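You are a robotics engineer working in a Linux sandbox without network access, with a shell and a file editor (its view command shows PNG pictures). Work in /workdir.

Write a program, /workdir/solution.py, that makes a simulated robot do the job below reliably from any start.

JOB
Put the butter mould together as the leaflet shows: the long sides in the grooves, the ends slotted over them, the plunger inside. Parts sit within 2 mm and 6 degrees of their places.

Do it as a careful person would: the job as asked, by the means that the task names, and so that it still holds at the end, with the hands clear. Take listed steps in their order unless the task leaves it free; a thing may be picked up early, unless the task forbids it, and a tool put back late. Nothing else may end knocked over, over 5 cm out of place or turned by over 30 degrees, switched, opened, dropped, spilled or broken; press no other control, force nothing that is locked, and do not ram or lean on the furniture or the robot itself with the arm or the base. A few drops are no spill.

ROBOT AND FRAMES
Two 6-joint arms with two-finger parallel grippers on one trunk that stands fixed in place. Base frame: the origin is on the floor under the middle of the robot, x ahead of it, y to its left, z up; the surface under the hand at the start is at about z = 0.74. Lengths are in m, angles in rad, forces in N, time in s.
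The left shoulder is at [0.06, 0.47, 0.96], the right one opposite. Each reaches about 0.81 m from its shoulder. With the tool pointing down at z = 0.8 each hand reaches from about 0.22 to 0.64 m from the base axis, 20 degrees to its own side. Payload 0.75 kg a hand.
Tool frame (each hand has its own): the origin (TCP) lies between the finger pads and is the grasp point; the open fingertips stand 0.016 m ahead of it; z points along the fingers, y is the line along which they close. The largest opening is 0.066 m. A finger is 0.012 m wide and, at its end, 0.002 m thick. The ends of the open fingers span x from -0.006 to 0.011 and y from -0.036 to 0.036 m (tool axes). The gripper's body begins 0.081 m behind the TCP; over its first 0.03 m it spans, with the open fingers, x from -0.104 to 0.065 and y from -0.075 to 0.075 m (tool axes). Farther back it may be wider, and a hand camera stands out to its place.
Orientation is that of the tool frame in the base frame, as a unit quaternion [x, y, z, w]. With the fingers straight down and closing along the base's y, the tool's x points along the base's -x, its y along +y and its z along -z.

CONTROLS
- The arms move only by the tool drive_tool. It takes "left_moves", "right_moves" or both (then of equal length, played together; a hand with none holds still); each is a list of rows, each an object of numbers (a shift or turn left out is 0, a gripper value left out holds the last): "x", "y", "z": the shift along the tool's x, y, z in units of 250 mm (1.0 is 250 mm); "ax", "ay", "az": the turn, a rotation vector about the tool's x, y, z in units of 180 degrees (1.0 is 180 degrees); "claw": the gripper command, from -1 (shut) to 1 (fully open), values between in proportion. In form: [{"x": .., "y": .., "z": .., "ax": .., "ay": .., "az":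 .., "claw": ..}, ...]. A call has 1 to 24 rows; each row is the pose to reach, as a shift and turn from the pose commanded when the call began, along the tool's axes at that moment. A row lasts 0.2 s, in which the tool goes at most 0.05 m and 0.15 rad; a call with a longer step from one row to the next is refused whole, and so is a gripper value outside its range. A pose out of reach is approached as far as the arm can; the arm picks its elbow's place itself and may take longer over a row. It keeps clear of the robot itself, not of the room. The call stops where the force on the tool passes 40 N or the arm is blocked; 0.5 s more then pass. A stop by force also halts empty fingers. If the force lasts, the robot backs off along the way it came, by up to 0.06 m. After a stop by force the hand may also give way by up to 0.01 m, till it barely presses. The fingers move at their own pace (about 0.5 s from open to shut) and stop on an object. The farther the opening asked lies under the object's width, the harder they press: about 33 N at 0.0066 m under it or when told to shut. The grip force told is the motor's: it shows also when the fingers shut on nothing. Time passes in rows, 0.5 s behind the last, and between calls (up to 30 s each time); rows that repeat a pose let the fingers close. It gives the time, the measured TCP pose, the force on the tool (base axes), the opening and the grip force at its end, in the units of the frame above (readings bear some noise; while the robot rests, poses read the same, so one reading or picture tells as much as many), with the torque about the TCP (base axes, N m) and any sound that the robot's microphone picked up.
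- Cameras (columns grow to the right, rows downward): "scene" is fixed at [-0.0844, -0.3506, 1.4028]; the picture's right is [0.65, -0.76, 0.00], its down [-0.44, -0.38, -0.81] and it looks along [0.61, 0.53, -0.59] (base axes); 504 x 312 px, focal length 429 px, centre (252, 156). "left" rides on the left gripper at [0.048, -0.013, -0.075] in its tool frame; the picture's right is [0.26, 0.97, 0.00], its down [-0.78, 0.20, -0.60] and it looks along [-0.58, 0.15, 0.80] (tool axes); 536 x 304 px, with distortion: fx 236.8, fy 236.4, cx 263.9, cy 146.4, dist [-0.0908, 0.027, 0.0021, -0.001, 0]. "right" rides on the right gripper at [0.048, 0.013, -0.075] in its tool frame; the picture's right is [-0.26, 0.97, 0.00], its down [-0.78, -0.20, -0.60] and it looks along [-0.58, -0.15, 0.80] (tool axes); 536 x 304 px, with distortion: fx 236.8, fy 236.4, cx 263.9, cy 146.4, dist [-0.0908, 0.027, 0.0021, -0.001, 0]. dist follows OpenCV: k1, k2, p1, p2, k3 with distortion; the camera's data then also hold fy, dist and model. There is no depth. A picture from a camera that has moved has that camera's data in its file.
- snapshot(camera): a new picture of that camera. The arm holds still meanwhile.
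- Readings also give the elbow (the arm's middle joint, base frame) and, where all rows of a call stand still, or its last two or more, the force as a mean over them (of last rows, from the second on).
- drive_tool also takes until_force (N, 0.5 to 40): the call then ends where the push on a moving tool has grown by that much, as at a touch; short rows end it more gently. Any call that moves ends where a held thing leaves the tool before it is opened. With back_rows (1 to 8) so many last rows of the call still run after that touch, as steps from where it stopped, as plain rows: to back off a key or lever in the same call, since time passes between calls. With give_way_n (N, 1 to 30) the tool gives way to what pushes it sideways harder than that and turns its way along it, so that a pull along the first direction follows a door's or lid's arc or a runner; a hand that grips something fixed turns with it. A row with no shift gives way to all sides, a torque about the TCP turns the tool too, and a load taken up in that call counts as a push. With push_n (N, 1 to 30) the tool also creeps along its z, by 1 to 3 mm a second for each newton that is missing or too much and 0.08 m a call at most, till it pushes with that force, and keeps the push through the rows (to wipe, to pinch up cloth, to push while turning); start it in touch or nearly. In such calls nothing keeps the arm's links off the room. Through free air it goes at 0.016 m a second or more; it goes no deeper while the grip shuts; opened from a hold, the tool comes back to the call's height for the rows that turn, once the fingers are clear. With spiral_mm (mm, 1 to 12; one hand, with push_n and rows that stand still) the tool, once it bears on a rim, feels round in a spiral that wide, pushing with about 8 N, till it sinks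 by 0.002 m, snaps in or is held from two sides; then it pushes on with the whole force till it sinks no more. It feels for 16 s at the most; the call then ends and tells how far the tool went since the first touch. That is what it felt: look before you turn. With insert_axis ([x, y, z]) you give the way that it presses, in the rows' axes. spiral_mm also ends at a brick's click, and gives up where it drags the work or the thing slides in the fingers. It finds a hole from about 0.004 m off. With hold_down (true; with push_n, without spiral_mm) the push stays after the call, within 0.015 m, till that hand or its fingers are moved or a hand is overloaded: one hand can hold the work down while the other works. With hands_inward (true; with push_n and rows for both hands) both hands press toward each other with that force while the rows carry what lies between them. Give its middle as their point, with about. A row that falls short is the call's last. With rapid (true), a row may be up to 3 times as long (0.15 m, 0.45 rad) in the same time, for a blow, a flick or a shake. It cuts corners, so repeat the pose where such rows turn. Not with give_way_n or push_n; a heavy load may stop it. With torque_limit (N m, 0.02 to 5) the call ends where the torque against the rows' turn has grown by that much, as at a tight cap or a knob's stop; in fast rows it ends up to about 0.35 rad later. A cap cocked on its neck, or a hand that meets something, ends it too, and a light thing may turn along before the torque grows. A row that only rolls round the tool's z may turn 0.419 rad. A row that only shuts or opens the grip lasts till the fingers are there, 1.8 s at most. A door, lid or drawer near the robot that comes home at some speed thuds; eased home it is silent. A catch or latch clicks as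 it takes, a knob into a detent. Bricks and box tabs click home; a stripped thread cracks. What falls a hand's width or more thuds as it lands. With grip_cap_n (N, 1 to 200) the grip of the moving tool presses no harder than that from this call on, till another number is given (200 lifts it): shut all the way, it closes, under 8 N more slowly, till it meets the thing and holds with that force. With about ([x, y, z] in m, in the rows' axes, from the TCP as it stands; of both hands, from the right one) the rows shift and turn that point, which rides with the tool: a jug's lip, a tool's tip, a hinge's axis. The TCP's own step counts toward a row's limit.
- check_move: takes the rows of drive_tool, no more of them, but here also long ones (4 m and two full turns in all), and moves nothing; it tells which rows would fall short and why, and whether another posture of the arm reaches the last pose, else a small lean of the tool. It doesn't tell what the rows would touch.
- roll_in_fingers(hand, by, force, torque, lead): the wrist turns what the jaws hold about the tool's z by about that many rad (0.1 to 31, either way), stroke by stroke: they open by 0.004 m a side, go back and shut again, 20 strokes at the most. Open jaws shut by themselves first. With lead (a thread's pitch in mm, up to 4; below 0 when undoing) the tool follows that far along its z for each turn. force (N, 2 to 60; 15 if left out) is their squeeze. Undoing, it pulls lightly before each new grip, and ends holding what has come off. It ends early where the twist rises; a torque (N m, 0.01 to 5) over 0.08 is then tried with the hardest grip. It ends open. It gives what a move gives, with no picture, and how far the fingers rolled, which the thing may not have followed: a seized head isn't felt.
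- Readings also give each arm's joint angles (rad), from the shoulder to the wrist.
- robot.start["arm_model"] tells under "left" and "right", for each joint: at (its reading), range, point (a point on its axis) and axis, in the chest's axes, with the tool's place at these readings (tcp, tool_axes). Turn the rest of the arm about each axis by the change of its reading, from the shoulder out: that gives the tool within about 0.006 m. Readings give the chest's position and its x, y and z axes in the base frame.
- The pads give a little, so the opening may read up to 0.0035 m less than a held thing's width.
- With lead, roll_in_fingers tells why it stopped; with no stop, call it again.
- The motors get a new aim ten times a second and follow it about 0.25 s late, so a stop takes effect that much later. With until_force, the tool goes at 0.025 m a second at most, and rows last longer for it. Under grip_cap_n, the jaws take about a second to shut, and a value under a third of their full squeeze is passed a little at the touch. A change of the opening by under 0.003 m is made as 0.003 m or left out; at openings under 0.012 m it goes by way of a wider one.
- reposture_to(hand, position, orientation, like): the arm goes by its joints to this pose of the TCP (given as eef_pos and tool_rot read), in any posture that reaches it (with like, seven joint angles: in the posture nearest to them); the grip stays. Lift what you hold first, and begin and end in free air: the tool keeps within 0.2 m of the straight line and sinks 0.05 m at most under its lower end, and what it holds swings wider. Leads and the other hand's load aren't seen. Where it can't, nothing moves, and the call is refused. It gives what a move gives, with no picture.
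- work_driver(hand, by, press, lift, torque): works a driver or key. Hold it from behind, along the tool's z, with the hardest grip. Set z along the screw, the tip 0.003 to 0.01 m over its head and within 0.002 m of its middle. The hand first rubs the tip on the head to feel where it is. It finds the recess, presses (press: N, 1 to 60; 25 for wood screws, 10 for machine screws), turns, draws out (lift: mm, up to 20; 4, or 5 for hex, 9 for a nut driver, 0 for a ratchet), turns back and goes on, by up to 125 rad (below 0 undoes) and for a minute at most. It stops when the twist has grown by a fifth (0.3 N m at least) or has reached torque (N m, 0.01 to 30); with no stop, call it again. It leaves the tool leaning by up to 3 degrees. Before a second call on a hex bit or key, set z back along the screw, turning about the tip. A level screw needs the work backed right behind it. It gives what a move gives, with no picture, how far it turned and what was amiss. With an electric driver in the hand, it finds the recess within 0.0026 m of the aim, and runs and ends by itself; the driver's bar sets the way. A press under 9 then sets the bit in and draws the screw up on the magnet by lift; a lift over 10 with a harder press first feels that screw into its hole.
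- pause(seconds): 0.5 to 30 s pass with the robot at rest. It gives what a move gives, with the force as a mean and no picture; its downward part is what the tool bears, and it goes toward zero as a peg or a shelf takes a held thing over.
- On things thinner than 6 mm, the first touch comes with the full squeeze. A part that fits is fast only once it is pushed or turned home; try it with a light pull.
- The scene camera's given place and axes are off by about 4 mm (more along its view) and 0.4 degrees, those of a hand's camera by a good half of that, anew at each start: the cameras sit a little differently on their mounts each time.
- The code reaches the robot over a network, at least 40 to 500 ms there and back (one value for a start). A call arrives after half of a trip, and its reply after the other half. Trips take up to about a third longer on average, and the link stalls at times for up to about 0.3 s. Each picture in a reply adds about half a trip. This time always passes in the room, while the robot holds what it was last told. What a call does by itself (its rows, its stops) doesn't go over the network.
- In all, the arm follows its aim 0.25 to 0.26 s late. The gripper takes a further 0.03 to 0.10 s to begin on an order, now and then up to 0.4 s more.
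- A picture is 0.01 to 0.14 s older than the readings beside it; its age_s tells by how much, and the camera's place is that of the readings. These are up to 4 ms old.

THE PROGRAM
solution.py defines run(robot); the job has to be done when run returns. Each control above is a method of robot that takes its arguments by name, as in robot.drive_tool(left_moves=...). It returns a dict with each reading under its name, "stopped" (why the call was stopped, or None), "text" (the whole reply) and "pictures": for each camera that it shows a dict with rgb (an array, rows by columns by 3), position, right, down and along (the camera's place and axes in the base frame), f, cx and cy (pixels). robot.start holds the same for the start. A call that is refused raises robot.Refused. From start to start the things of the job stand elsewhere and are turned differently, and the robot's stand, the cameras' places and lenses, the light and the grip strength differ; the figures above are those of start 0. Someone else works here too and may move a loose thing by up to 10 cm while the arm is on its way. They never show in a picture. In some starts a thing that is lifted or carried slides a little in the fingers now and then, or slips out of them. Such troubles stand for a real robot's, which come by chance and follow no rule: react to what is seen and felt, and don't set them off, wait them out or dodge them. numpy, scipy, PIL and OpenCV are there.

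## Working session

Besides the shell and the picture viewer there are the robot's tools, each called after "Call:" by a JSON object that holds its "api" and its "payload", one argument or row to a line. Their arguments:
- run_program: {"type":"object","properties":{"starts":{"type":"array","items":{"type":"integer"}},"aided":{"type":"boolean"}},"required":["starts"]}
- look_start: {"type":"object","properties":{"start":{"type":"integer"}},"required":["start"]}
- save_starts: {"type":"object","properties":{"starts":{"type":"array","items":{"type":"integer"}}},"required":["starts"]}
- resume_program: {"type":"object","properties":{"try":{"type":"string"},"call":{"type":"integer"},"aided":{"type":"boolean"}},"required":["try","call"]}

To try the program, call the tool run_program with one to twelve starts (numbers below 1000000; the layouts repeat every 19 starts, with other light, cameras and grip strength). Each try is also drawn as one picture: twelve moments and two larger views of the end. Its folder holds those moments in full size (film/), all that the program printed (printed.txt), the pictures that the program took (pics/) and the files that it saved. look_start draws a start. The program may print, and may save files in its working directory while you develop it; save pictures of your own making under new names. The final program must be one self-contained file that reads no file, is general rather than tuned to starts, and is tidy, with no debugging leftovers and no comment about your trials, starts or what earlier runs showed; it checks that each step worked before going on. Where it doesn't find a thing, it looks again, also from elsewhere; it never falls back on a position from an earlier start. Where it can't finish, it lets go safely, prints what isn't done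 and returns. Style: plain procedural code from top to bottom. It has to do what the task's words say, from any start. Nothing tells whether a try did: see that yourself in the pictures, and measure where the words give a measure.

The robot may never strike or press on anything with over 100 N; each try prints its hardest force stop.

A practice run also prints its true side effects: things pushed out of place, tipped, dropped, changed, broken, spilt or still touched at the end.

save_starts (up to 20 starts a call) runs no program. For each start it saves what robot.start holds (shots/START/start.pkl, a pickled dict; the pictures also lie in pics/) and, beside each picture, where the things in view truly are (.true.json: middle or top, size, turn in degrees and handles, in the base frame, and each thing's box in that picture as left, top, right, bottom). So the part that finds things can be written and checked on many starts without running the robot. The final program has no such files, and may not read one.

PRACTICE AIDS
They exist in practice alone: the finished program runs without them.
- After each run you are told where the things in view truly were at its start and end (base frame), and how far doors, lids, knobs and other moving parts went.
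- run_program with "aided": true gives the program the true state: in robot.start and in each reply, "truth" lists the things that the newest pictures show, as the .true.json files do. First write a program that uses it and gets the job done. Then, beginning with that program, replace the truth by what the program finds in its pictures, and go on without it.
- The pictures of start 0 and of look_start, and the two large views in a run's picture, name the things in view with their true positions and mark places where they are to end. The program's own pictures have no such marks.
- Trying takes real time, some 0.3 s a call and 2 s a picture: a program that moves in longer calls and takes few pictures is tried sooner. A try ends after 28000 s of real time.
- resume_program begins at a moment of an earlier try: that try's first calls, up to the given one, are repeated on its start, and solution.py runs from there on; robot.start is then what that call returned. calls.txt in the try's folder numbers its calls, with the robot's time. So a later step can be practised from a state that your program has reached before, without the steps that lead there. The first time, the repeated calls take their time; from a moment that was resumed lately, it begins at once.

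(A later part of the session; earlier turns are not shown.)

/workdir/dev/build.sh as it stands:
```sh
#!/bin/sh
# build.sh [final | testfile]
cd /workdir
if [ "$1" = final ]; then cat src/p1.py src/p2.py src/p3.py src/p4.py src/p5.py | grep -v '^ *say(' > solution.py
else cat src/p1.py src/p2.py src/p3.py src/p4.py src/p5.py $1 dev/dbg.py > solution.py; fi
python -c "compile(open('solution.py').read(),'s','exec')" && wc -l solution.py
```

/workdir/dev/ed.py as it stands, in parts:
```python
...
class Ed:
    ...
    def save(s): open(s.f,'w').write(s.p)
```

Call:
{"api": "run_program", "payload": {
  "starts": [200,201,202,203,204,205,206,207,208,209,210,211],
  "aided": false
}}

```text
start 200: the program ran to its end; ended at 631 s after 307 calls; force stops 0; side effects: none; picture: runs/040_start200/film.png
truly, at the start (base frame, m): butter mould base middle [0.496, 0.063, 0.751], turned -146.0 degrees; long mould side middle [0.527, 0.551, 0.778], turned -23.0 degrees; short mould end middle [0.567, -0.191, 0.774], turned 27.0 degrees; long mould side middle [0.505, 0.5, 0.778], turned -23.0 degrees; short mould end middle [0.593, -0.24, 0.774], turned 27.0 degrees; butter mould plunger middle [0.535, 0.374, 0.783], turned -118.0 degrees; draining block middle [0.58, -0.215, 0.75], turned -63.0 degrees; new flame crown middle [0.5, -0.43, 0.747], turned -90.0 degrees; enamel burner cap middle [0.64, -0.42, 0.744], turned -90.0 degrees; knurled brass nut middle [0.46, -0.55, 0.746], turned -90.0 degrees
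truly, at the end (base frame, m): butter mould base middle [0.448, 0.107, 0.751], turned -146.0 degrees; long mould side middle [0.467, 0.08, 0.785], turned 34.0 degrees; short mould end middle [0.495, 0.138, 0.789], turned 124.0 degrees; long mould side middle [0.43, 0.135, 0.785], turned 34.0 degrees; short mould end middle [0.402, 0.077, 0.789], turned 124.0 degrees; butter mould plunger middle [0.448, 0.107, 0.805], turned -146.0 degrees; knurled brass nut middle [0.46, -0.55, 0.746], turned -90.0 degrees; new flame crown middle [0.5, -0.43, 0.747], turned -90.0 degrees; burnt flame crown middle [0.46, -0.64, 0.747], turned -90.0 degrees; pan support middle [0.6, -0.56, 0.759], turned -90.0 degrees; enamel burner cap middle [0.64, -0.42, 0.744], turned -90.0 degrees; draining block middle [0.58, -0.216, 0.75], turned -63.0 degrees
The mould is together.

start 201: the program ran to its end; ended at 518 s after 318 calls; force stops 0; side effects: none; picture: runs/040_start201/film.png
truly, at the start (base frame, m): butter mould base middle [0.52, 0.123, 0.751], turned -150.0 degrees; long mould side middle [0.534, 0.541, 0.778], turned 15.0 degrees; short mould end middle [0.631, -0.07, 0.774], turned -24.0 degrees; long mould side middle [0.549, 0.487, 0.778], turned 15.0 degrees; short mould end middle [0.608, -0.121, 0.774], turned -24.0 degrees; butter mould plunger middle [0.549, 0.365, 0.783], turned 3.0 degrees; burnt flame crown middle [0.46, -0.64, 0.747], turned -90.0 degrees; knurled brass nut middle [0.46, -0.55, 0.746], turned -90.0 degrees; pan support middle [0.6, -0.56, 0.759], turned -90.0 degrees; new flame crown middle [0.5, -0.43, 0.747], turned -90.0 degrees
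truly, at the end (base frame, m): butter mould base middle [0.49, 0.144, 0.751], turned -149.0 degrees; long mould side middle [0.472, 0.172, 0.785], turned 31.0 degrees; short mould end middle [0.442, 0.116, 0.788], turned 121.0 degrees; long mould side middle [0.506, 0.116, 0.785], turned 31.0 degrees; short mould end middle [0.536, 0.173, 0.788], turned 121.0 degrees; butter mould plunger middle [0.489, 0.144, 0.805], turned 31.0 degrees; knurled brass nut middle [0.46, -0.55, 0.746], turned -90.0 degrees; new flame crown middle [0.5, -0.43, 0.747], turned -90.0 degrees; burnt flame crown middle [0.46, -0.64, 0.747], turned -90.0 degrees; pan support middle [0.6, -0.56, 0.759], turned -90.0 degrees; enamel burner cap middle [0.64, -0.42, 0.744], turned -90.0 degrees
The mould is together.

start 202: the program ran to its end; ended at 515 s after 287 calls; force stops 0; side effects: none; picture: runs/040_start202/film.png
truly, at the start (base frame, m): butter mould base middle [0.52, 0.154, 0.751], turned 99.0 degrees; long mould side middle [0.473, 0.693, 0.778], turned 6.0 degrees; short mould end middle [0.478, -0.038, 0.774], turned 7.0 degrees; long mould side middle [0.48, 0.637, 0.778], turned 6.0 degrees; short mould end middle [0.484, -0.094, 0.774], turned 7.0 degrees; butter mould plunger middle [0.515, 0.467, 0.783], turned -138.0 degrees; draining block middle [0.481, -0.066, 0.75], turned -83.0 degrees; new flame crown middle [0.5, -0.33, 0.747], turned -90.0 degrees
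truly, at the end (base frame, m): butter mould base middle [0.481, 0.179, 0.751], turned 100.0 degrees; long mould side middle [0.448, 0.173, 0.785], turned -80.0 degrees; short mould end middle [0.471, 0.233, 0.788], turned -171.0 degrees; long mould side middle [0.513, 0.184, 0.785], turned -81.0 degrees; short mould end middle [0.49, 0.124, 0.788], turned -171.0 degrees; butter mould plunger middle [0.48, 0.178, 0.805], turned -81.0 degrees; knurled brass nut middle [0.46, -0.45, 0.746], turned -90.0 degrees; burnt flame crown middle [0.46, -0.54, 0.747], turned -90.0 degrees; new flame crown middle [0.5, -0.33, 0.747], turned -90.0 degrees; pan support middle [0.6, -0.46, 0.759], turned -90.0 degrees; enamel burner cap middle [0.64, -0.32, 0.744], turned -90.0 degrees
The mould is together.

start 203: the program ran to its end; ended at 2347 s after 871 calls; force stops 0; side effects: none; picture: runs/040_start203/film.png
truly, at the start (base frame, m): butter mould base middle [0.511, 0.136, 0.751], turned 108.0 degrees; long mould side middle [0.57, 0.561, 0.778], turned 3.0 degrees; short mould end middle [0.421, -0.092, 0.774], turned 20.0 degrees; long mould side middle [0.573, 0.505, 0.778], turned 3.0 degrees; short mould end middle [0.44, -0.144, 0.774], turned 20.0 degrees; butter mould plunger middle [0.521, 0.329, 0.783], turned -73.0 degrees; draining block middle [0.431, -0.118, 0.75], turned -70.0 degrees; new flame crown middle [0.5, -0.43, 0.747], turned -90.0 degrees; enamel burner cap middle [0.64, -0.42, 0.744], turned -90.0 degrees
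truly, at the end (base frame, m): butter mould base middle [0.437, 0.134, 0.751], turned 108.0 degrees; long mould side middle [0.405, 0.123, 0.785], turned -72.0 degrees; short mould end middle [0.419, 0.186, 0.788], turned -162.0 degrees; long mould side middle [0.468, 0.144, 0.785], turned -72.0 degrees; short mould end middle [0.471, 0.451, 0.745], turned 171.0 degrees; butter mould plunger middle [0.495, 0.314, 0.761], turned -17.0 degrees; knurled brass nut middle [0.46, -0.55, 0.746], turned -90.0 degrees; new flame crown middle [0.5, -0.43, 0.747], turned -90.0 degrees; burnt flame crown middle [0.46, -0.64, 0.747], turned -90.0 degrees; pan support middle [0.6, -0.56, 0.759], turned -90.0 degrees; enamel burner cap middle [0.64, -0.42, 0.744], turned -90.0 degrees; draining block middle [0.432, -0.12, 0.75], turned -69.0 degrees
Trouble: the left arm was stopped: stopped in row 10 (left hand): the held thing left the tool; the commanded pose is now the measured one
Trouble: the end 1 has moved
Trouble: the long 2 isn't as it was
Trouble: the long 2 isn't as it was
Trouble: the long 2 isn't as it was
Trouble: the long 2 isn't as it was
Trouble: the long 2 isn't as it was
Trouble: the long 2 isn't as it was
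Trouble: the long 2 isn't as it was
Trouble: the long 2 isn't as it was
Trouble: the long 2 isn't as it was
Trouble: the long 2 isn't as it was
Trouble: the long 2 isn't as it was
Trouble: the long 2 isn't as it was
Trouble: the long 2 isn't as it was
Trouble: the long 2 isn't as it was
Not done. Still to be put in: long, end, end, plunger

start 204: the program ran to its end; ended at 521 s after 297 calls; force stops 0; side effects: none; picture: runs/040_start204/film.png
truly, at the start (base frame, m): butter mould base middle [0.543, 0.162, 0.751], turned 131.0 degrees; long mould side middle [0.606, 0.509, 0.778], turned -20.0 degrees; short mould end middle [0.587, -0.151, 0.774], turned -10.0 degrees; long mould side middle [0.587, 0.456, 0.778], turned -20.0 degrees; short mould end middle [0.578, -0.207, 0.774], turned -10.0 degrees; butter mould plunger middle [0.626, 0.355, 0.783], turned 26.0 degrees; draining block middle [0.582, -0.179, 0.75], turned -100.0 degrees; draining block middle [0.597, 0.482, 0.75], turned -110.0 degrees
truly, at the end (base frame, m): butter mould base middle [0.48, 0.205, 0.751], turned 131.0 degrees; long mould side middle [0.455, 0.183, 0.785], turned -49.0 degrees; short mould end middle [0.444, 0.245, 0.788], turned -138.0 degrees; long mould side middle [0.505, 0.226, 0.785], turned -48.0 degrees; short mould end middle [0.517, 0.163, 0.788], turned -138.0 degrees; butter mould plunger middle [0.48, 0.204, 0.805], turned 132.0 degrees; knurled brass nut middle [0.51, -0.5, 0.746], turned -90.0 degrees; burnt flame crown middle [0.51, -0.59, 0.747], turned -90.0 degrees; new flame crown middle [0.55, -0.38, 0.747], turned -90.0 degrees; pan support middle [0.65, -0.51, 0.759], turned -90.0 degrees
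The mould is together.

start 205: the program ran to its end; ended at 787 s after 460 calls; force stops 0; side effects: none; picture: runs/040_start205/film.png
truly, at the start (base frame, m): butter mould base middle [0.423, 0.073, 0.751], turned -113.0 degrees; long mould side middle [0.706, 0.482, 0.778], turned -38.0 degrees; short mould end middle [0.654, -0.253, 0.774], turned -27.0 degrees; long mould side middle [0.671, 0.438, 0.778], turned -38.0 degrees; short mould end middle [0.629, -0.303, 0.774], turned -27.0 degrees; butter mould plunger middle [0.58, 0.298, 0.783], turned 8.0 degrees; draining block middle [0.641, -0.278, 0.75], turned -117.0 degrees; new flame crown middle [0.5, -0.53, 0.747], turned -90.0 degrees
truly, at the end (base frame, m): butter mould base middle [0.409, 0.09, 0.751], turned -112.0 degrees; long mould side middle [0.44, 0.077, 0.785], turned -112.0 degrees; short mould end middle [0.388, 0.038, 0.788], turned 158.0 degrees; long mould side middle [0.379, 0.102, 0.785], turned -112.0 degrees; short mould end middle [0.43, 0.141, 0.789], turned -22.0 degrees; butter mould plunger middle [0.41, 0.089, 0.805], turned 68.0 degrees; new flame crown middle [0.5, -0.53, 0.747], turned -90.0 degrees; burnt flame crown middle [0.46, -0.74, 0.747], turned -90.0 degrees; enamel burner cap middle [0.64, -0.52, 0.744], turned -90.0 degrees; pan support middle [0.6, -0.66, 0.759], turned -90.0 degrees; draining block middle [0.641, -0.279, 0.75], turned -117.0 degrees
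The mould is together.

start 206: the program ran to its end; ended at 680 s after 329 calls; force stops 0; side effects: none; picture: runs/040_start206/film.png
truly, at the start (base frame, m): butter mould base middle [0.547, 0.162, 0.751], turned 36.0 degrees; long mould side middle [0.532, 0.573, 0.778], turned -25.0 degrees; short mould end middle [0.524, -0.249, 0.774], turned 15.0 degrees; long mould side middle [0.508, 0.522, 0.778], turned -25.0 degrees; short mould end middle [0.539, -0.303, 0.774], turned 15.0 degrees; butter mould plunger middle [0.6, 0.394, 0.783], turned -37.0 degrees; draining block middle [0.532, -0.276, 0.75], turned -75.0 degrees; enamel burner cap middle [0.69, -0.47, 0.744], turned -90.0 degrees; knurled brass nut middle [0.51, -0.6, 0.746], turned -90.0 degrees
truly, at the end (base frame, m): butter mould base middle [0.516, 0.182, 0.751], turned 37.0 degrees; long mould side middle [0.535, 0.155, 0.785], turned 37.0 degrees; short mould end middle [0.472, 0.149, 0.788], turned 127.0 degrees; long mould side middle [0.496, 0.208, 0.785], turned 37.0 degrees; short mould end middle [0.56, 0.215, 0.789], turned 127.0 degrees; butter mould plunger middle [0.515, 0.181, 0.805], turned -143.0 degrees; draining block middle [0.519, 0.546, 0.75], turned -115.0 degrees
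The mould is together.

start 207: the program ran to its end; ended at 609 s after 370 calls; force stops 0; side effects: none; picture: runs/040_start207/film.png
truly, at the start (base frame, m): butter mould base middle [0.526, 0.188, 0.751], turned 21.0 degrees; long mould side middle [0.462, 0.578, 0.778], turned 40.0 degrees; short mould end middle [0.677, -0.193, 0.774], turned -34.0 degrees; long mould side middle [0.498, 0.534, 0.778], turned 40.0 degrees; short mould end middle [0.646, -0.239, 0.774], turned -34.0 degrees; butter mould plunger middle [0.608, 0.454, 0.783], turned 87.0 degrees; burnt flame crown middle [0.46, -0.64, 0.747], turned -90.0 degrees; knurled brass nut middle [0.46, -0.55, 0.746], turned -90.0 degrees; pan support middle [0.6, -0.56, 0.759], turned -90.0 degrees; new flame crown middle [0.5, -0.43, 0.747], turned -90.0 degrees
truly, at the end (base frame, m): butter mould base middle [0.494, 0.206, 0.751], turned 21.0 degrees; long mould side middle [0.481, 0.237, 0.785], turned 21.0 degrees; short mould end middle [0.441, 0.186, 0.789], turned 111.0 degrees; long mould side middle [0.505, 0.175, 0.785], turned 21.0 degrees; short mould end middle [0.544, 0.226, 0.788], turned 111.0 degrees; butter mould plunger middle [0.492, 0.205, 0.805], turned 21.0 degrees; knurled brass nut middle [0.46, -0.55, 0.746], turned -90.0 degrees; new flame crown middle [0.5, -0.43, 0.747], turned -90.0 degrees; burnt flame crown middle [0.46, -0.64, 0.747], turned -90.0 degrees; pan support middle [0.6, -0.56, 0.759], turned -90.0 degrees; enamel burner cap middle [0.64, -0.42, 0.744], turned -90.0 degrees
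The mould is together.

start 208: the program ran to its end; ended at 723 s after 354 calls; force stops 0; side effects: none; picture: runs/040_start208/film.png
truly, at the start (base frame, m): butter mould base middle [0.556, 0.113, 0.751], turned 124.0 degrees; long mould side middle [0.566, 0.57, 0.778], turned -31.0 degrees; short mould end middle [0.558, -0.155, 0.774], turned -28.0 degrees; long mould side middle [0.537, 0.522, 0.778], turned -31.0 degrees; short mould end middle [0.532, -0.204, 0.774], turned -28.0 degrees; butter mould plunger middle [0.54, 0.359, 0.783], turned 143.0 degrees; draining block middle [0.545, -0.179, 0.75], turned -118.0 degrees; new flame crown middle [0.5, -0.43, 0.747], turned -90.0 degrees; enamel burner cap middle [0.64, -0.42, 0.744], turned -90.0 degrees; knurled brass nut middle [0.46, -0.55, 0.746], turned -90.0 degrees
truly, at the end (base frame, m): butter mould base middle [0.472, 0.173, 0.751], turned 124.0 degrees; long mould side middle [0.445, 0.154, 0.785], turned -55.0 degrees; short mould end middle [0.441, 0.218, 0.789], turned -145.0 degrees; long mould side middle [0.5, 0.191, 0.785], turned -55.0 degrees; short mould end middle [0.504, 0.127, 0.789], turned -145.0 degrees; butter mould plunger middle [0.473, 0.172, 0.805], turned 124.0 degrees; knurled brass nut middle [0.46, -0.55, 0.746], turned -90.0 degrees; new flame crown middle [0.5, -0.43, 0.747], turned -90.0 degrees; burnt flame crown middle [0.46, -0.64, 0.747], turned -90.0 degrees; draining block middle [0.551, 0.546, 0.75], turned -121.0 degrees; pan support middle [0.6, -0.56, 0.759], turned -90.0 degrees; enamel burner cap middle [0.64, -0.42, 0.744], turned -90.0 degrees; draining block middle [0.544, -0.18, 0.75], turned -118.0 degrees
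Trouble: the plunger has moved
The mould is together.

start 209: the program ran to its end; ended at 904 s after 535 calls; force stops 0; side effects: none; picture: runs/040_start209/film.png
truly, at the start (base frame, m): butter mould base middle [0.474, 0.153, 0.751], turned -119.0 degrees; long mould side middle [0.455, 0.6, 0.778], turned -18.0 degrees; short mould end middle [0.51, -0.124, 0.774], turned 18.0 degrees; long mould side middle [0.438, 0.547, 0.778], turned -18.0 degrees; short mould end middle [0.528, -0.177, 0.774], turned 18.0 degrees; butter mould plunger middle [0.509, 0.345, 0.783], turned 11.0 degrees; draining block middle [0.519, -0.151, 0.75], turned -72.0 degrees; new flame crown middle [0.5, -0.43, 0.747], turned -90.0 degrees; enamel burner cap middle [0.64, -0.42, 0.744], turned -90.0 degrees
truly, at the end (base frame, m): butter mould base middle [0.478, 0.15, 0.751], turned -118.0 degrees; long mould side middle [0.506, 0.134, 0.785], turned -118.0 degrees; short mould end middle [0.451, 0.102, 0.788], turned 152.0 degrees; long mould side middle [0.448, 0.166, 0.785], turned -118.0 degrees; short mould end middle [0.503, 0.199, 0.788], turned 152.0 degrees; butter mould plunger middle [0.477, 0.151, 0.805], turned 62.0 degrees; knurled brass nut middle [0.46, -0.55, 0.746], turned -90.0 degrees; new flame crown middle [0.5, -0.43, 0.747], turned -90.0 degrees; burnt flame crown middle [0.46, -0.64, 0.747], turned -90.0 degrees; pan support middle [0.6, -0.56, 0.759], turned -90.0 degrees; enamel burner cap middle [0.64, -0.42, 0.744], turned -90.0 degrees; draining block middle [0.519, -0.151, 0.75], turned -71.0 degrees
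Trouble: the long 2 didn't go in
The mould is together.

start 210: the program ran to its end; ended at 672 s after 376 calls; force stops 0; side effects: none; picture: runs/040_start210/film.png
truly, at the start (base frame, m): butter mould base middle [0.553, 0.09, 0.751], turned 127.0 degrees; long mould side middle [0.51, 0.559, 0.778], turned 2.0 degrees; short mould end middle [0.601, -0.206, 0.774], turned -30.0 degrees; long mould side middle [0.512, 0.503, 0.778], turned 2.0 degrees; short mould end middle [0.573, -0.254, 0.774], turned -30.0 degrees; butter mould plunger middle [0.637, 0.357, 0.783], turned 32.0 degrees; draining block middle [0.511, 0.531, 0.75], turned -88.0 degrees
truly, at the end (base frame, m): butter mould base middle [0.457, 0.165, 0.751], turned 127.0 degrees; long mould side middle [0.43, 0.146, 0.785], turned -53.0 degrees; short mould end middle [0.423, 0.209, 0.789], turned -143.0 degrees; long mould side middle [0.483, 0.186, 0.785], turned -53.0 degrees; short mould end middle [0.49, 0.122, 0.788], turned -143.0 degrees; butter mould plunger middle [0.457, 0.166, 0.805], turned 127.0 degrees; draining block middle [0.51, 0.531, 0.75], turned -88.0 degrees; new flame crown middle [0.55, -0.48, 0.747], turned -90.0 degrees; knurled brass nut middle [0.51, -0.6, 0.746], turned -90.0 degrees; pan support middle [0.65, -0.61, 0.759], turned -90.0 degrees; draining block middle [0.585, -0.232, 0.75], turned -120.0 degrees; enamel burner cap middle [0.69, -0.47, 0.744], turned -90.0 degrees
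The mould is together.

start 211: the program ran to its end; ended at 621 s after 347 calls; force stops 0; side effects: none; picture: runs/040_start211/film.png
truly, at the start (base frame, m): butter mould base middle [0.522, 0.15, 0.751], turned 148.0 degrees; long mould side middle [0.453, 0.587, 0.778], turned -23.0 degrees; short mould end middle [0.446, -0.133, 0.774], turned 9.0 degrees; long mould side middle [0.431, 0.536, 0.778], turned -23.0 degrees; short mould end middle [0.454, -0.189, 0.774], turned 9.0 degrees; butter mould plunger middle [0.568, 0.37, 0.783], turned -179.0 degrees; draining block middle [0.45, -0.161, 0.75], turned -81.0 degrees
truly, at the end (base frame, m): butter mould base middle [0.476, 0.181, 0.751], turned 149.0 degrees; long mould side middle [0.459, 0.152, 0.785], turned -31.0 degrees; short mould end middle [0.429, 0.209, 0.788], turned 59.0 degrees; long mould side middle [0.494, 0.209, 0.785], turned -31.0 degrees; short mould end middle [0.524, 0.152, 0.789], turned 59.0 degrees; butter mould plunger middle [0.476, 0.181, 0.805], turned 150.0 degrees; knurled brass nut middle [0.46, -0.55, 0.746], turned -90.0 degrees; new flame crown middle [0.5, -0.43, 0.747], turned -90.0 degrees; burnt flame crown middle [0.46, -0.64, 0.747], turned -90.0 degrees; pan support middle [0.6, -0.56, 0.759], turned -90.0 degrees; enamel burner cap middle [0.64, -0.42, 0.744], turned -90.0 degrees; draining block middle [0.45, -0.162, 0.75], turned -81.0 degrees
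The mould is together.
```

View /workdir/runs/040_start203/film.png

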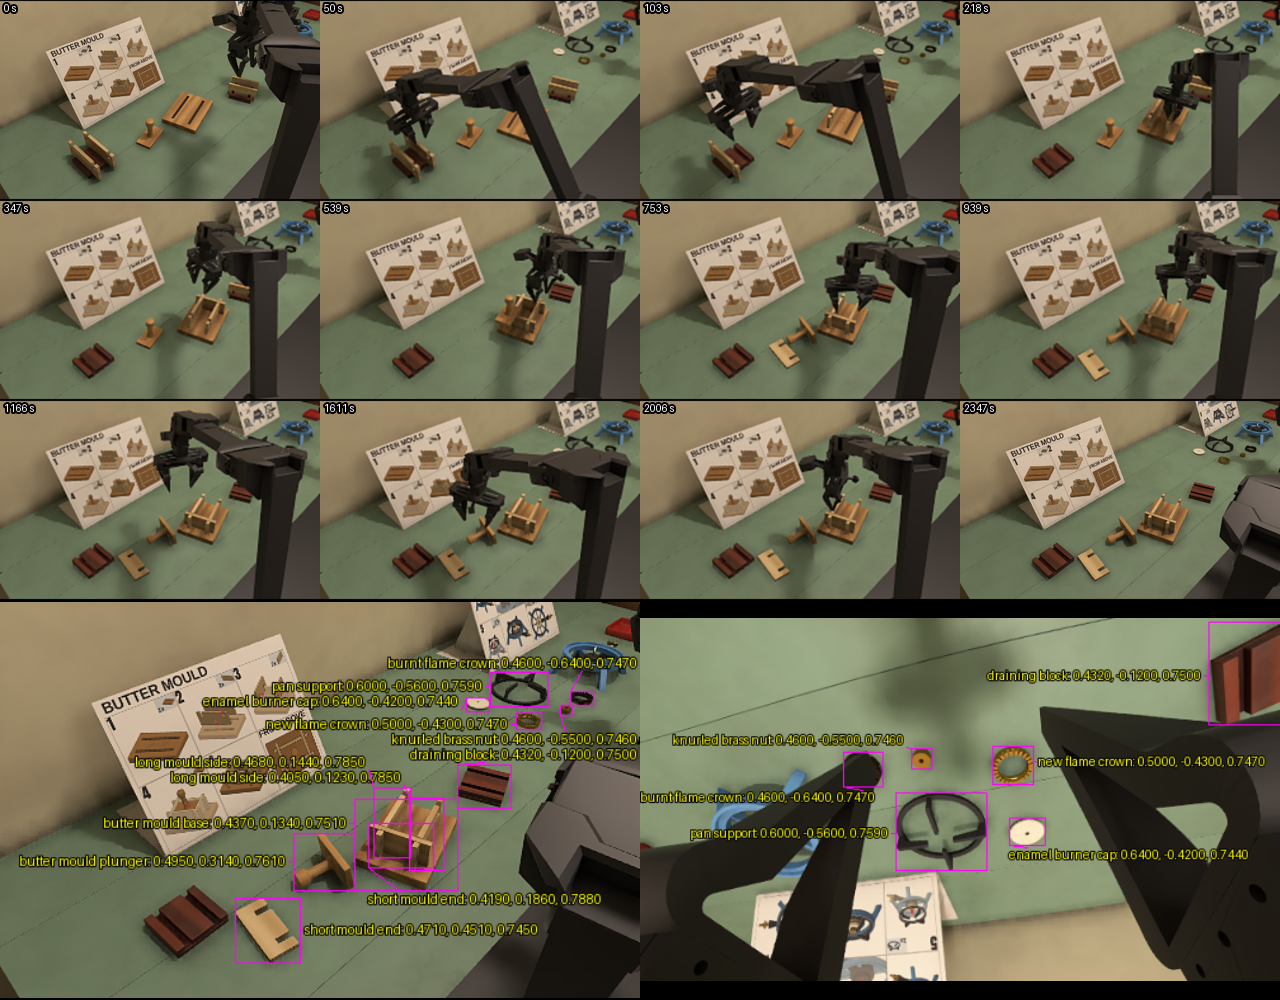

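```bash
cd /workdir && ls runs/040_start203 runs/040_start203/pics | head -40; ls runs/040_start203/pics | wc -l; grep -n "stopp\|pause\|reposture" runs/040_start203/calls.txt | cut -c1-200 | head -60
```

```text
runs/040_start203:
calls.txt
film
film.png
pics
printed.txt
solution.py

runs/040_start203/pics:
000_left.json
000_left.png
000_right.json
000_right.png
000_scene.json
000_scene.png
006_scene.json
006_scene.png
009_left.json
009_left.png
011_left.json
011_left.png
014_left.json
014_left.png
016_left.json
016_left.png
027_left.json
027_left.png
029_left.json
029_left.png
032_left.json
032_left.png
034_left.json
034_left.png
038_left.json
038_left.png
041_left.json
041_left.png
043_left.json
043_left.png
046_left.json
604
2:2 5.4 s reposture_to
4:4 9.4 s reposture_to
121:121 243.2 s reposture_to
139:139 278.0 s reposture_to
189:189 364.9 s reposture_to
207:207 399.8 s reposture_to
266:266 499.9 s pause
271:271 506.7 s reposture_to
273:273 508.6 s reposture_to
298:298 576.7 s pause
303:303 583.0 s reposture_to
305:305 584.9 s reposture_to
385:385 822.1 s pause
390:390 828.4 s reposture_to
392:392 830.4 s reposture_to
420:420 933.0 s pause
422:422 934.9 s reposture_to
424:424 936.9 s reposture_to
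444:444 996.8 s pause
449:449 1003.1 s reposture_to
451:451 1005.1 s reposture_to
477:477 1089.7 s pause
482:482 1096.2 s reposture_to
484:484 1098.2 s reposture_to
504:504 1161.8 s pause
509:509 1168.1 s reposture_to
511:511 1170.1 s reposture_to
541:541 1287.7 s pause
546:546 1294.1 s reposture_to
548:548 1296.1 s reposture_to
574:574 1389.8 s pause
579:579 1396.3 s reposture_to
581:581 1398.3 s reposture_to
601:601 1458.8 s pause
606:606 1465.2 s reposture_to
608:608 1467.2 s reposture_to
634:634 1558.0 s pause
639:639 1564.5 s reposture_to
641:641 1566.5 s reposture_to
690:690 1770.4 s pause
695:695 1776.8 s reposture_to
697:697 1778.8 s reposture_to
729:729 1911.8 s reposture_to
733:733 1919.8 s reposture_to
737:737 1931.3 s reposture_to
741:741 1940.9 s reposture_to
752:752 1967.1 s pause
757:757 1973.5 s reposture_to
759:759 1975.4 s reposture_to
804:804 2151.3 s pause
809:809 2157.6 s reposture_to
811:811 2159.6 s reposture_to
837:837 2245.2 s pause
842:842 2251.6 s reposture_to
844:844 2253.5 s reposture_to
871:871 2347.0 s reposture_to
```

```bash
cd /workdir; cat dev/dbg.py; cat dev/r.py | head -40; cat dev/drops.py; sed -n 255,330p runs/040_start203/calls.txt
```

```text
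# ======== development hooks
import pickle, time, traceback, os
np.set_printoptions(linewidth=200, suppress=True, precision=2)
DBG = {"n": 0, "calls": 0, "log": [], "fits": [], "cell": None, "t0": time.process_time()}
def fmt(pose):
    v = to_vector(pose); return "[%.1f %.1f %.1f | %.2f %.2f %.2f]" % (*v[:3] / MM, *v[3:] / DEG)
_out = open("dbg.txt", "w")
def say(*a): print("c%d p%d" % (DBG["calls"], DBG["n"]), *a, flush=True, file=_out)
class Spy:
    def __init__(s, r): s.r = r; s.start = r.start; s.Refused = r.Refused
    def __getattr__(s, k):
        def f(**a):
            DBG["calls"] += 1
            hand = DBG.get("drop"); key = f"{hand}_moves"
            if k == "drive_tool" and key in a and len(a[key]) > 5 and abs(a[key][-1].get("x", 0)) + abs(a[key][-1].get("y", 0)) > 0.3:
                rows = a[key]; n = int(RNG.integers(1, len(rows) - 1)); DBG["drop"] = None; DBG["calls"] += 1
                s.r.drive_tool(**{key: rows[:n - 1] + [dict(r, claw=1.0) for r in rows[n - 1:n + 2]]})
                o = s.r.drive_tool(**{key: [{"claw": -1.0}] * 3}); o["stopped"] = "INJECTED at row %d of %d" % (n, len(rows))
            else: o = getattr(s.r, k)(**a)
            DBG["reply"] = o
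            if k == "snapshot":
                DBG["n"] += 1; DBG["truth"] = o.get("truth")
            elif o.get("stopped"): say("STOP", o["stopped"], o["left_eef_pos"], o["right_eef_pos"])
            return o
        return f
_make_view = make_view
def make_view(picture):
    v = _make_view(picture)
    DBG["log"].append({"n": DBG["n"], "call": DBG["calls"], "picture": picture, "fits": [], "truth": DBG.get("truth")}); DBG["view"] = v
    return v
_hide = hide_fingers
def hide_fingers(view, tool, opening, *a):
    DBG["log"][-1].setdefault("fingers", (tool, opening)); _hide(view, tool, opening, *a)
_fit_edges = fit_edges
def fit_edges(view, shape, guess, spread, others, *a, **k):
    f = _fit_edges(view, shape, guess, spread, others, *a, **k)
    small = lambda s: {k: (v.astype(np.float32) if k != "stuff" else v) for k, v in s.items()}
    DBG["log"][-1]["fits"].append(dict(shape=small(shape), guess=guess, spread=spread, a=a, k=k, fit=f,
                                       others=[({"boxes": s["boxes"], "stuff": s["stuff"]}, p) for s, p in others]))
    return f
_sight = sight
def sight(cell, arm, view, name):
    before = cell["things"][name]["pose"]; n = len(DBG["log"][-1]["fits"])
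    ok = _sight(cell, arm, view, name); F = DBG["log"][-1]["fits"][n:]; f = max((x["fit"] for x in F), key=lambda f: f.get("merit", 0))
    DBG["log"][-1]["fits"][n:] = [x for x in F if x["fit"] is f]
    say("sight", arm["hand"], name, "ok" if ok else "FAILED", "fits", len(F), "m%.2f s%.0f z%.1f" % (f["match"], f["support"], f.get("surprise", 0)),
        "moved", fmt(inv(before) @ cell["things"][name]["pose"]))
    return ok
_measure_part = measure_part
def measure_part(cell, arm, view, name, *a):
    g = inv(true_camera(arm)) @ pose_of(cell, name); n = len(DBG["log"][-1]["fits"]); f = _measure_part(cell, arm, view, name, *a)
    F = DBG["log"][-1]["fits"]; stay = F[n]["fit"]; F[n:] = [x for x in F[n:] if x["fit"]["pose"] is f["pose"]][:1]
    say("part", name, "SLID(%.2f/%.0f)" % (stay["even"], stay["support"]) if f["slid"] else "ok", "e%.2f s%.0f" % (f["even"], f["support"]), "moved", fmt(inv(g) @ f["pose"]), truth_error(cell, name))
    return f
NAMES = {"long": "long mould side", "end": "short mould end", "plunger": "butter mould plunger", "base": "butter mould base"}
def truth_error(cell, name):
    kind = cell["things"][name]["kind"]; T = DBG.get("truth") or []
    if isinstance(T, dict): T = T.get("things", [])
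    c = carry(pose_of(cell, name), np.array([0, 0, {"long": .03, "end": .0263, "plunger": .043, "base": .011}[kind]]))
    T = [t for t in T if t["name"] == NAMES[kind]]
    if not T: return ""
    t = min(T, key=lambda t: norm(t["centre"] - c)); return "true-est %s tilt %s" % (np.round((t["centre"] - c) / MM), t.get("tilt"))
def truth_on_base(cell, name, place):
    kind = cell["things"][name]["kind"]; T = DBG.get("truth") or []
    if isinstance(T, dict): T = T.get("things", [])
    tb = [t for t in T if t["name"] == NAMES["base"]]; tp = [t for t in T if t["name"] == NAMES[kind]]
    if not tb or not tp: return ""
    B = shift(*tb[0]["centre"]) @ turn("z", tb[0]["yaw"] * DEG) @ shift(z=-.011)
    if cell["things"]["base"]["pose"][:3, 0] @ B[:3, 0] < 0: B = B @ HALF_TURN
    F = inv(B @ place @ shift(z={"long": .03, "end": .0263, "plunger": .043}[kind]))
    t = min(tp, key=lambda t: norm(carry(F, np.array(t["centre"]))))
    return "TRUE %s tilt %s" % (np.round(carry(F, np.array(t["centre"])) / MM, 1), t.get("tilt"))
def truth_list(kind):
    T = DBG.get("truth") or []
    if isinstance(T, dict): T = T.get("things", [])
    return ["%s yaw %s tilt %s" % (np.round(np.array(t["centre"]) * 1000), t.get("yaw"), t.get("tilt")) for t in T if t["name"] == NAMES[kind]]
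_search_astray = search_astray
def search_astray(cell, view, camera, name):
    t = time.process_time(); ok = _search_astray(cell, view, camera, name); E = DBG["log"][-1]; th = cell["things"][name]
    E["astray"] = dict(name=name, camera=camera, things=copy.deepcopy(cell["things"]), others=bodies_around(cell, name, camera))
    E["fits"] = [x for x in E["fits"] if ok and np.allclose(camera @ x["fit"]["pose"], th["pose"])][:1]
    say("SEARCH", name, ok and "e%.2f %s" % (E["fits"][0]["fit"]["even"], fmt(th["pose"])), ok and truth_error(cell, name), "" if ok else truth_list(th["kind"]), "%.0fs" % (time.process_time() - t))
    return ok
_make_arm = make_arm
def make_arm(robot, hand):
    DBG[hand] = _make_arm(robot, hand); return DBG[hand]
_run = run
def run(robot):
    global RNG
    RNG = np.random.default_rng([int(abs(v) * 1e4) for v in robot.start["left_eef_pos"]] + [globals().get("SEED", 0)])
    try: (resume_at(*RESUME) if "RESUME" in globals() else _run)(Spy(robot))
    finally:
        for h in ("left", "right"):
            if h in DBG: e = DBG[h]["errors"]; say(h, "offsets", e[OFFSET] / DEG, "mount", e[MOUNT] / np.repeat([MM, DEG], 3))
        print("cpu %.0f s, pictures %d" % (time.process_time() - DBG["t0"], DBG["n"]))
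        pickle.dump(DBG["log"], open("log.pkl", "wb"))
# checkpoints: runs/X/state.pkl = list of (calls, label, args, cell)
import copy
DBG["states"] = []
def checkpoint(cell, label, *args):
    c = copy.deepcopy({k: ({h: {a: b for a, b in arm.items() if a != "robot"} for h, arm in v.items()} if k == "arms" else v) for k, v in cell.items() if k != "robot"})
    args = tuple(a["hand"] if isinstance(a, dict) else a for a in args)
    DBG["states"].append((DBG["calls"], label, args, c)); say("CHECKPOINT", label, *[a for a in args if isinstance(a, str)])
    pickle.dump(DBG["states"], open("state.pkl", "wb"))
def restore(robot, rundir, call):
    _, label, args, cell = [s for s in pickle.load(open("/workdir/runs/%s/state.pkl" % rundir, "rb")) if s[0] == call][0]
    cell["robot"] = robot; DBG["calls"] = call
    for t in cell["things"].values():
        for k, v in dict(astray=False, last_seen=None, tries=0, pinches=0).items(): t.setdefault(k, v)
    for h, arm in cell["arms"].items(): arm["robot"] = robot; DBG[h] = arm; arm.setdefault("home", shift(*SHOULDER[h]) @ shift(0.27, 0, 0.04) @ HALF_TURN @ POINT_DOWN)
    return cell, args
def resume_at(rundir, call, label=None):
    "replaces run: continue from a checkpoint"
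    def run(robot):
        cell, args = restore(robot, rundir, call)
        if label == "recover": recover(cell)
        if label == "fit": persist(cell, lambda c: fit_in(c, *args), 1)
        done = persist(cell, globals().get("STEP", assemble), globals().get("RETRIES", 6)); print("done", done)
        persist(cell, withdraw, 2)
    return run
def _mark(name):
    old = globals()[name]
    def new(cell, *a): checkpoint(cell, name, *a); return old(cell, *a)
    globals()[name] = new
for _n in ("fetch", "fit_in", "recover", "inspect", "hand_over", "take"):
    if _n in globals(): _mark(_n)

RESUME = ("035_start46", 28, None); RETRIES = 3
def STEP(cell):
    while len(fitted(cell, "long")) < 2:
        if not things_on(cell, "left"): inspect(cell)
        find_missing(cell); next_step(cell)
    inspect(cell)

# practice: each kind of part is let fall once on a carry, fetched again and stood aside
def drop_cycle(cell):
    for kind in KINDS:
        if kind in cell.setdefault("practised", []): continue
        find_missing(cell)
        if not cell.get("based"): look_at(cell, cell["arms"]["left"], "base"); cell["based"] = True
        name = cell.setdefault("pick", {}).get(kind) or next_part(cell, kind); cell["pick"][kind] = name
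        if name not in cell.setdefault("fell", []):
            while cell["things"][name]["on"] not in cell["arms"]: take(cell, name)
            arm = cell["arms"][cell["things"][name]["on"]]; cell["fell"].append(name); DBG["drop"] = arm["hand"]
            if sits_well(cell, name):
                travel(arm, shift(z=0.14) @ facing(arm, pose_of(cell, "base")) @ shift(0.06) @ POINT_DOWN)
            else: put_down(cell, arm, name)
            DBG["drop"] = None
        fetch(cell, name); say("NOTE regained", name)
        put_down(cell, cell["arms"]["left"], name); cell["practised"].append(kind)
KINDS = ["long", "end", "plunger"]
assemble = drop_cycle
255 478.4 s snapshot
256 483.1 s drive_tool
257 483.4 s snapshot
258 486.5 s drive_tool
259 486.7 s snapshot
260 490.3 s drive_tool
261 490.6 s snapshot
262 492.4 s drive_tool
263 494.4 s drive_tool
264 494.7 s snapshot
265 498.1 s drive_tool
266 499.9 s pause
267 500.9 s drive_tool
268 502.7 s drive_tool
269 504.7 s drive_tool
270 505.6 s drive_tool
271 506.7 s reposture_to
272 507.6 s drive_tool
273 508.6 s reposture_to
274 511.8 s drive_tool
275 512.1 s snapshot
276 516.6 s drive_tool
277 516.9 s snapshot
278 522.9 s drive_tool
279 525.3 s drive_tool
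280 525.5 s snapshot
281 532.9 s drive_tool
282 533.9 s drive_tool
283 534.2 s snapshot
284 539.2 s drive_tool
285 539.4 s snapshot
286 543.5 s drive_tool
287 543.9 s snapshot
288 548.7 s drive_tool
289 549.0 s snapshot
290 557.8 s drive_tool
291 558.1 s snapshot
292 566.9 s drive_tool
293 567.2 s snapshot
294 570.5 s drive_tool
295 570.8 s snapshot
296 573.9 s drive_tool
297 574.1 s snapshot
298 576.7 s pause
299 577.7 s drive_tool
300 579.0 s drive_tool
301 581.0 s drive_tool
302 582.0 s drive_tool
303 583.0 s reposture_to
304 584.0 s drive_tool
305 584.9 s reposture_to
306 588.5 s drive_tool
307 588.9 s snapshot
308 593.3 s drive_tool
309 593.5 s snapshot
310 599.5 s drive_tool
311 601.8 s drive_tool
312 602.1 s snapshot
313 608.2 s drive_tool
314 609.2 s drive_tool
315 609.5 s snapshot
316 614.3 s drive_tool
317 614.6 s snapshot
318 617.8 s drive_tool
319 618.2 s snapshot
320 626.4 s drive_tool
321 626.7 s snapshot
322 630.8 s drive_tool
323 635.6 s drive_tool
324 637.1 s drive_tool
325 641.7 s drive_tool
326 642.1 s snapshot
327 647.9 s drive_tool
328 650.3 s drive_tool
329 650.6 s snapshot
330 657.2 s drive_tool
```

```bash
cd /workdir && dev/build.sh && ls runs/040_start203/pics | grep png | tr '\n' ' '
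```

```text
2000 solution.py
000_left.png 000_right.png 000_scene.png 006_scene.png 009_left.png 011_left.png 014_left.png 016_left.png 027_left.png 029_left.png 032_left.png 034_left.png 038_left.png 041_left.png 043_left.png 046_left.png 048_left.png 054_left.png 061_left.png 065_left.png 068_left.png 070_left.png 073_left.png 076_left.png 079_left.png 081_left.png 084_left.png 088_left.png 092_left.png 094_left.png 097_left.png 099_left.png 103_left.png 105_left.png 112_left.png 114_left.png 117_left.png 119_left.png 123_left.png 126_left.png 129_left.png 131_left.png 138_left.png 143_left.png 147_left.png 152_right.png 154_right.png 156_right.png 159_right.png 162_right.png 172_left.png 174_left.png 176_left.png 180_left.png 183_left.png 185_left.png 188_left.png 190_left.png 196_left.png 198_left.png 212_left.png 219_left.png 222_left.png 227_right.png 229_right.png 231_right.png 234_right.png 236_right.png 246_left.png 248_left.png 251_left.png 254_left.png 257_left.png 259_left.png 261_left.png 264_left.png 270_left.png 272_left.png 285_left.png 292_left.png 295_left.png 298_left.png 300_left.png 302_left.png 305_left.png 317_left.png 319_left.png 322_left.png 325_left.png 328_left.png 330_left.png 332_left.png 334_left.png 336_left.png 339_left.png 341_left.png 351_left.png 353_left.png 357_left.png 360_left.png 362_left.png 364_left.png 366_left.png 372_left.png 375_left.png 377_left.png 379_left.png 382_left.png 384_left.png 386_left.png 389_left.png 391_left.png 399_left.png 404_left.png 407_left.png 409_left.png 412_left.png 414_left.png 420_left.png 423_left.png 426_left.png 428_left.png 430_left.png 432_left.png 434_left.png 444_left.png 447_left.png 450_left.png 452_left.png 454_left.png 456_left.png 459_left.png 461_left.png 463_left.png 465_left.png 467_left.png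 469_left.png 471_left.png 479_left.png 481_left.png 484_left.png 486_left.png 488_left.png 490_left.png 492_left.png 495_left.png 497_left.png 507_left.png 509_left.png 512_left.png 514_left.png 516_left.png 519_left.png 521_left.png 523_left.png 525_left.png 527_left.png 529_left.png 531_left.png 541_left.png 544_left.png 547_left.png 549_left.png 551_left.png 553_left.png 555_left.png 557_left.png 559_left.png 570_left.png 572_left.png 575_left.png 577_left.png 579_left.png 581_left.png 584_left.png 586_left.png 588_left.png 590_left.png 592_left.png 594_left.png 596_left.png 598_left.png 609_left.png 611_left.png 614_left.png 616_left.png 618_left.png 620_left.png 622_left.png 625_left.png 627_left.png 629_left.png 631_left.png 633_left.png 643_left.png 645_left.png 648_left.png 650_left.png 652_left.png 655_left.png 657_left.png 659_left.png 661_left.png 671_left.png 673_left.png 676_left.png 678_left.png 680_left.png 682_left.png 685_left.png 687_left.png 689_left.png 691_left.png 693_left.png 695_left.png 705_left.png 707_left.png 710_left.png 712_left.png 714_left.png 717_left.png 719_left.png 721_left.png 723_left.png 725_left.png 727_left.png 729_left.png 731_left.png 736_left.png 739_left.png 741_left.png 743_left.png 745_left.png 747_left.png 749_left.png 751_left.png 753_left.png 763_left.png 765_left.png 768_left.png 771_left.png 773_left.png 775_left.png 777_left.png 779_left.png 784_left.png 786_left.png 788_left.png 790_left.png 793_left.png 797_right.png 801_left.png 805_right.png 809_left.png 811_left.png 813_left.png 815_left.png 817_left.png 827_left.png 829_left.png 832_left.png 834_left.png 837_left.png 839_left.png 841_left.png 843_left.png 845_left.png 847_left.png 849_left.png 854_left.png 856_left.png 858_left.png 861_left.png 863_left.png 865_left.png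 867_left.png 869_left.png 871_left.png 881_left.png 883_left.png 886_left.png 888_left.png 890_left.png 892_left.png 894_left.png 896_left.png 899_left.png 901_left.png 903_left.png 905_left.png 915_left.png 917_left.png 920_left.png 922_left.png 924_left.png 926_left.png 928_left.png 930_left.png 932_left.png 934_left.png 936_left.png 938_left.png 
```

```bash
cd /workdir && python - <<'E'
from PIL import Image, ImageDraw
import sys
def sheet(ns,out,cols=3,run='040_start203'):
    ims=[Image.open(f'runs/{run}/pics/{n:03d}_left.png').convert('RGB') for n in ns]
    w,h=ims[0].size; S=Image.new('RGB',(w*cols,h*((len(ims)+cols-1)//cols)))
    for i,(n,im) in enumerate(zip(ns,ims)):
        ImageDraw.Draw(im).text((4,4),str(n),fill=(255,255,0)); S.paste(im,((i%cols)*w,(i//cols)*h))
    S.save(out)
sheet([272,285,292,295,298,300,302,305,317,319,322,325],'dev/z1.png')
sheet([328,330,332,334,336,339,341,351,353,357,360,362],'dev/z2.png')
E
```

```text
(no output)
```

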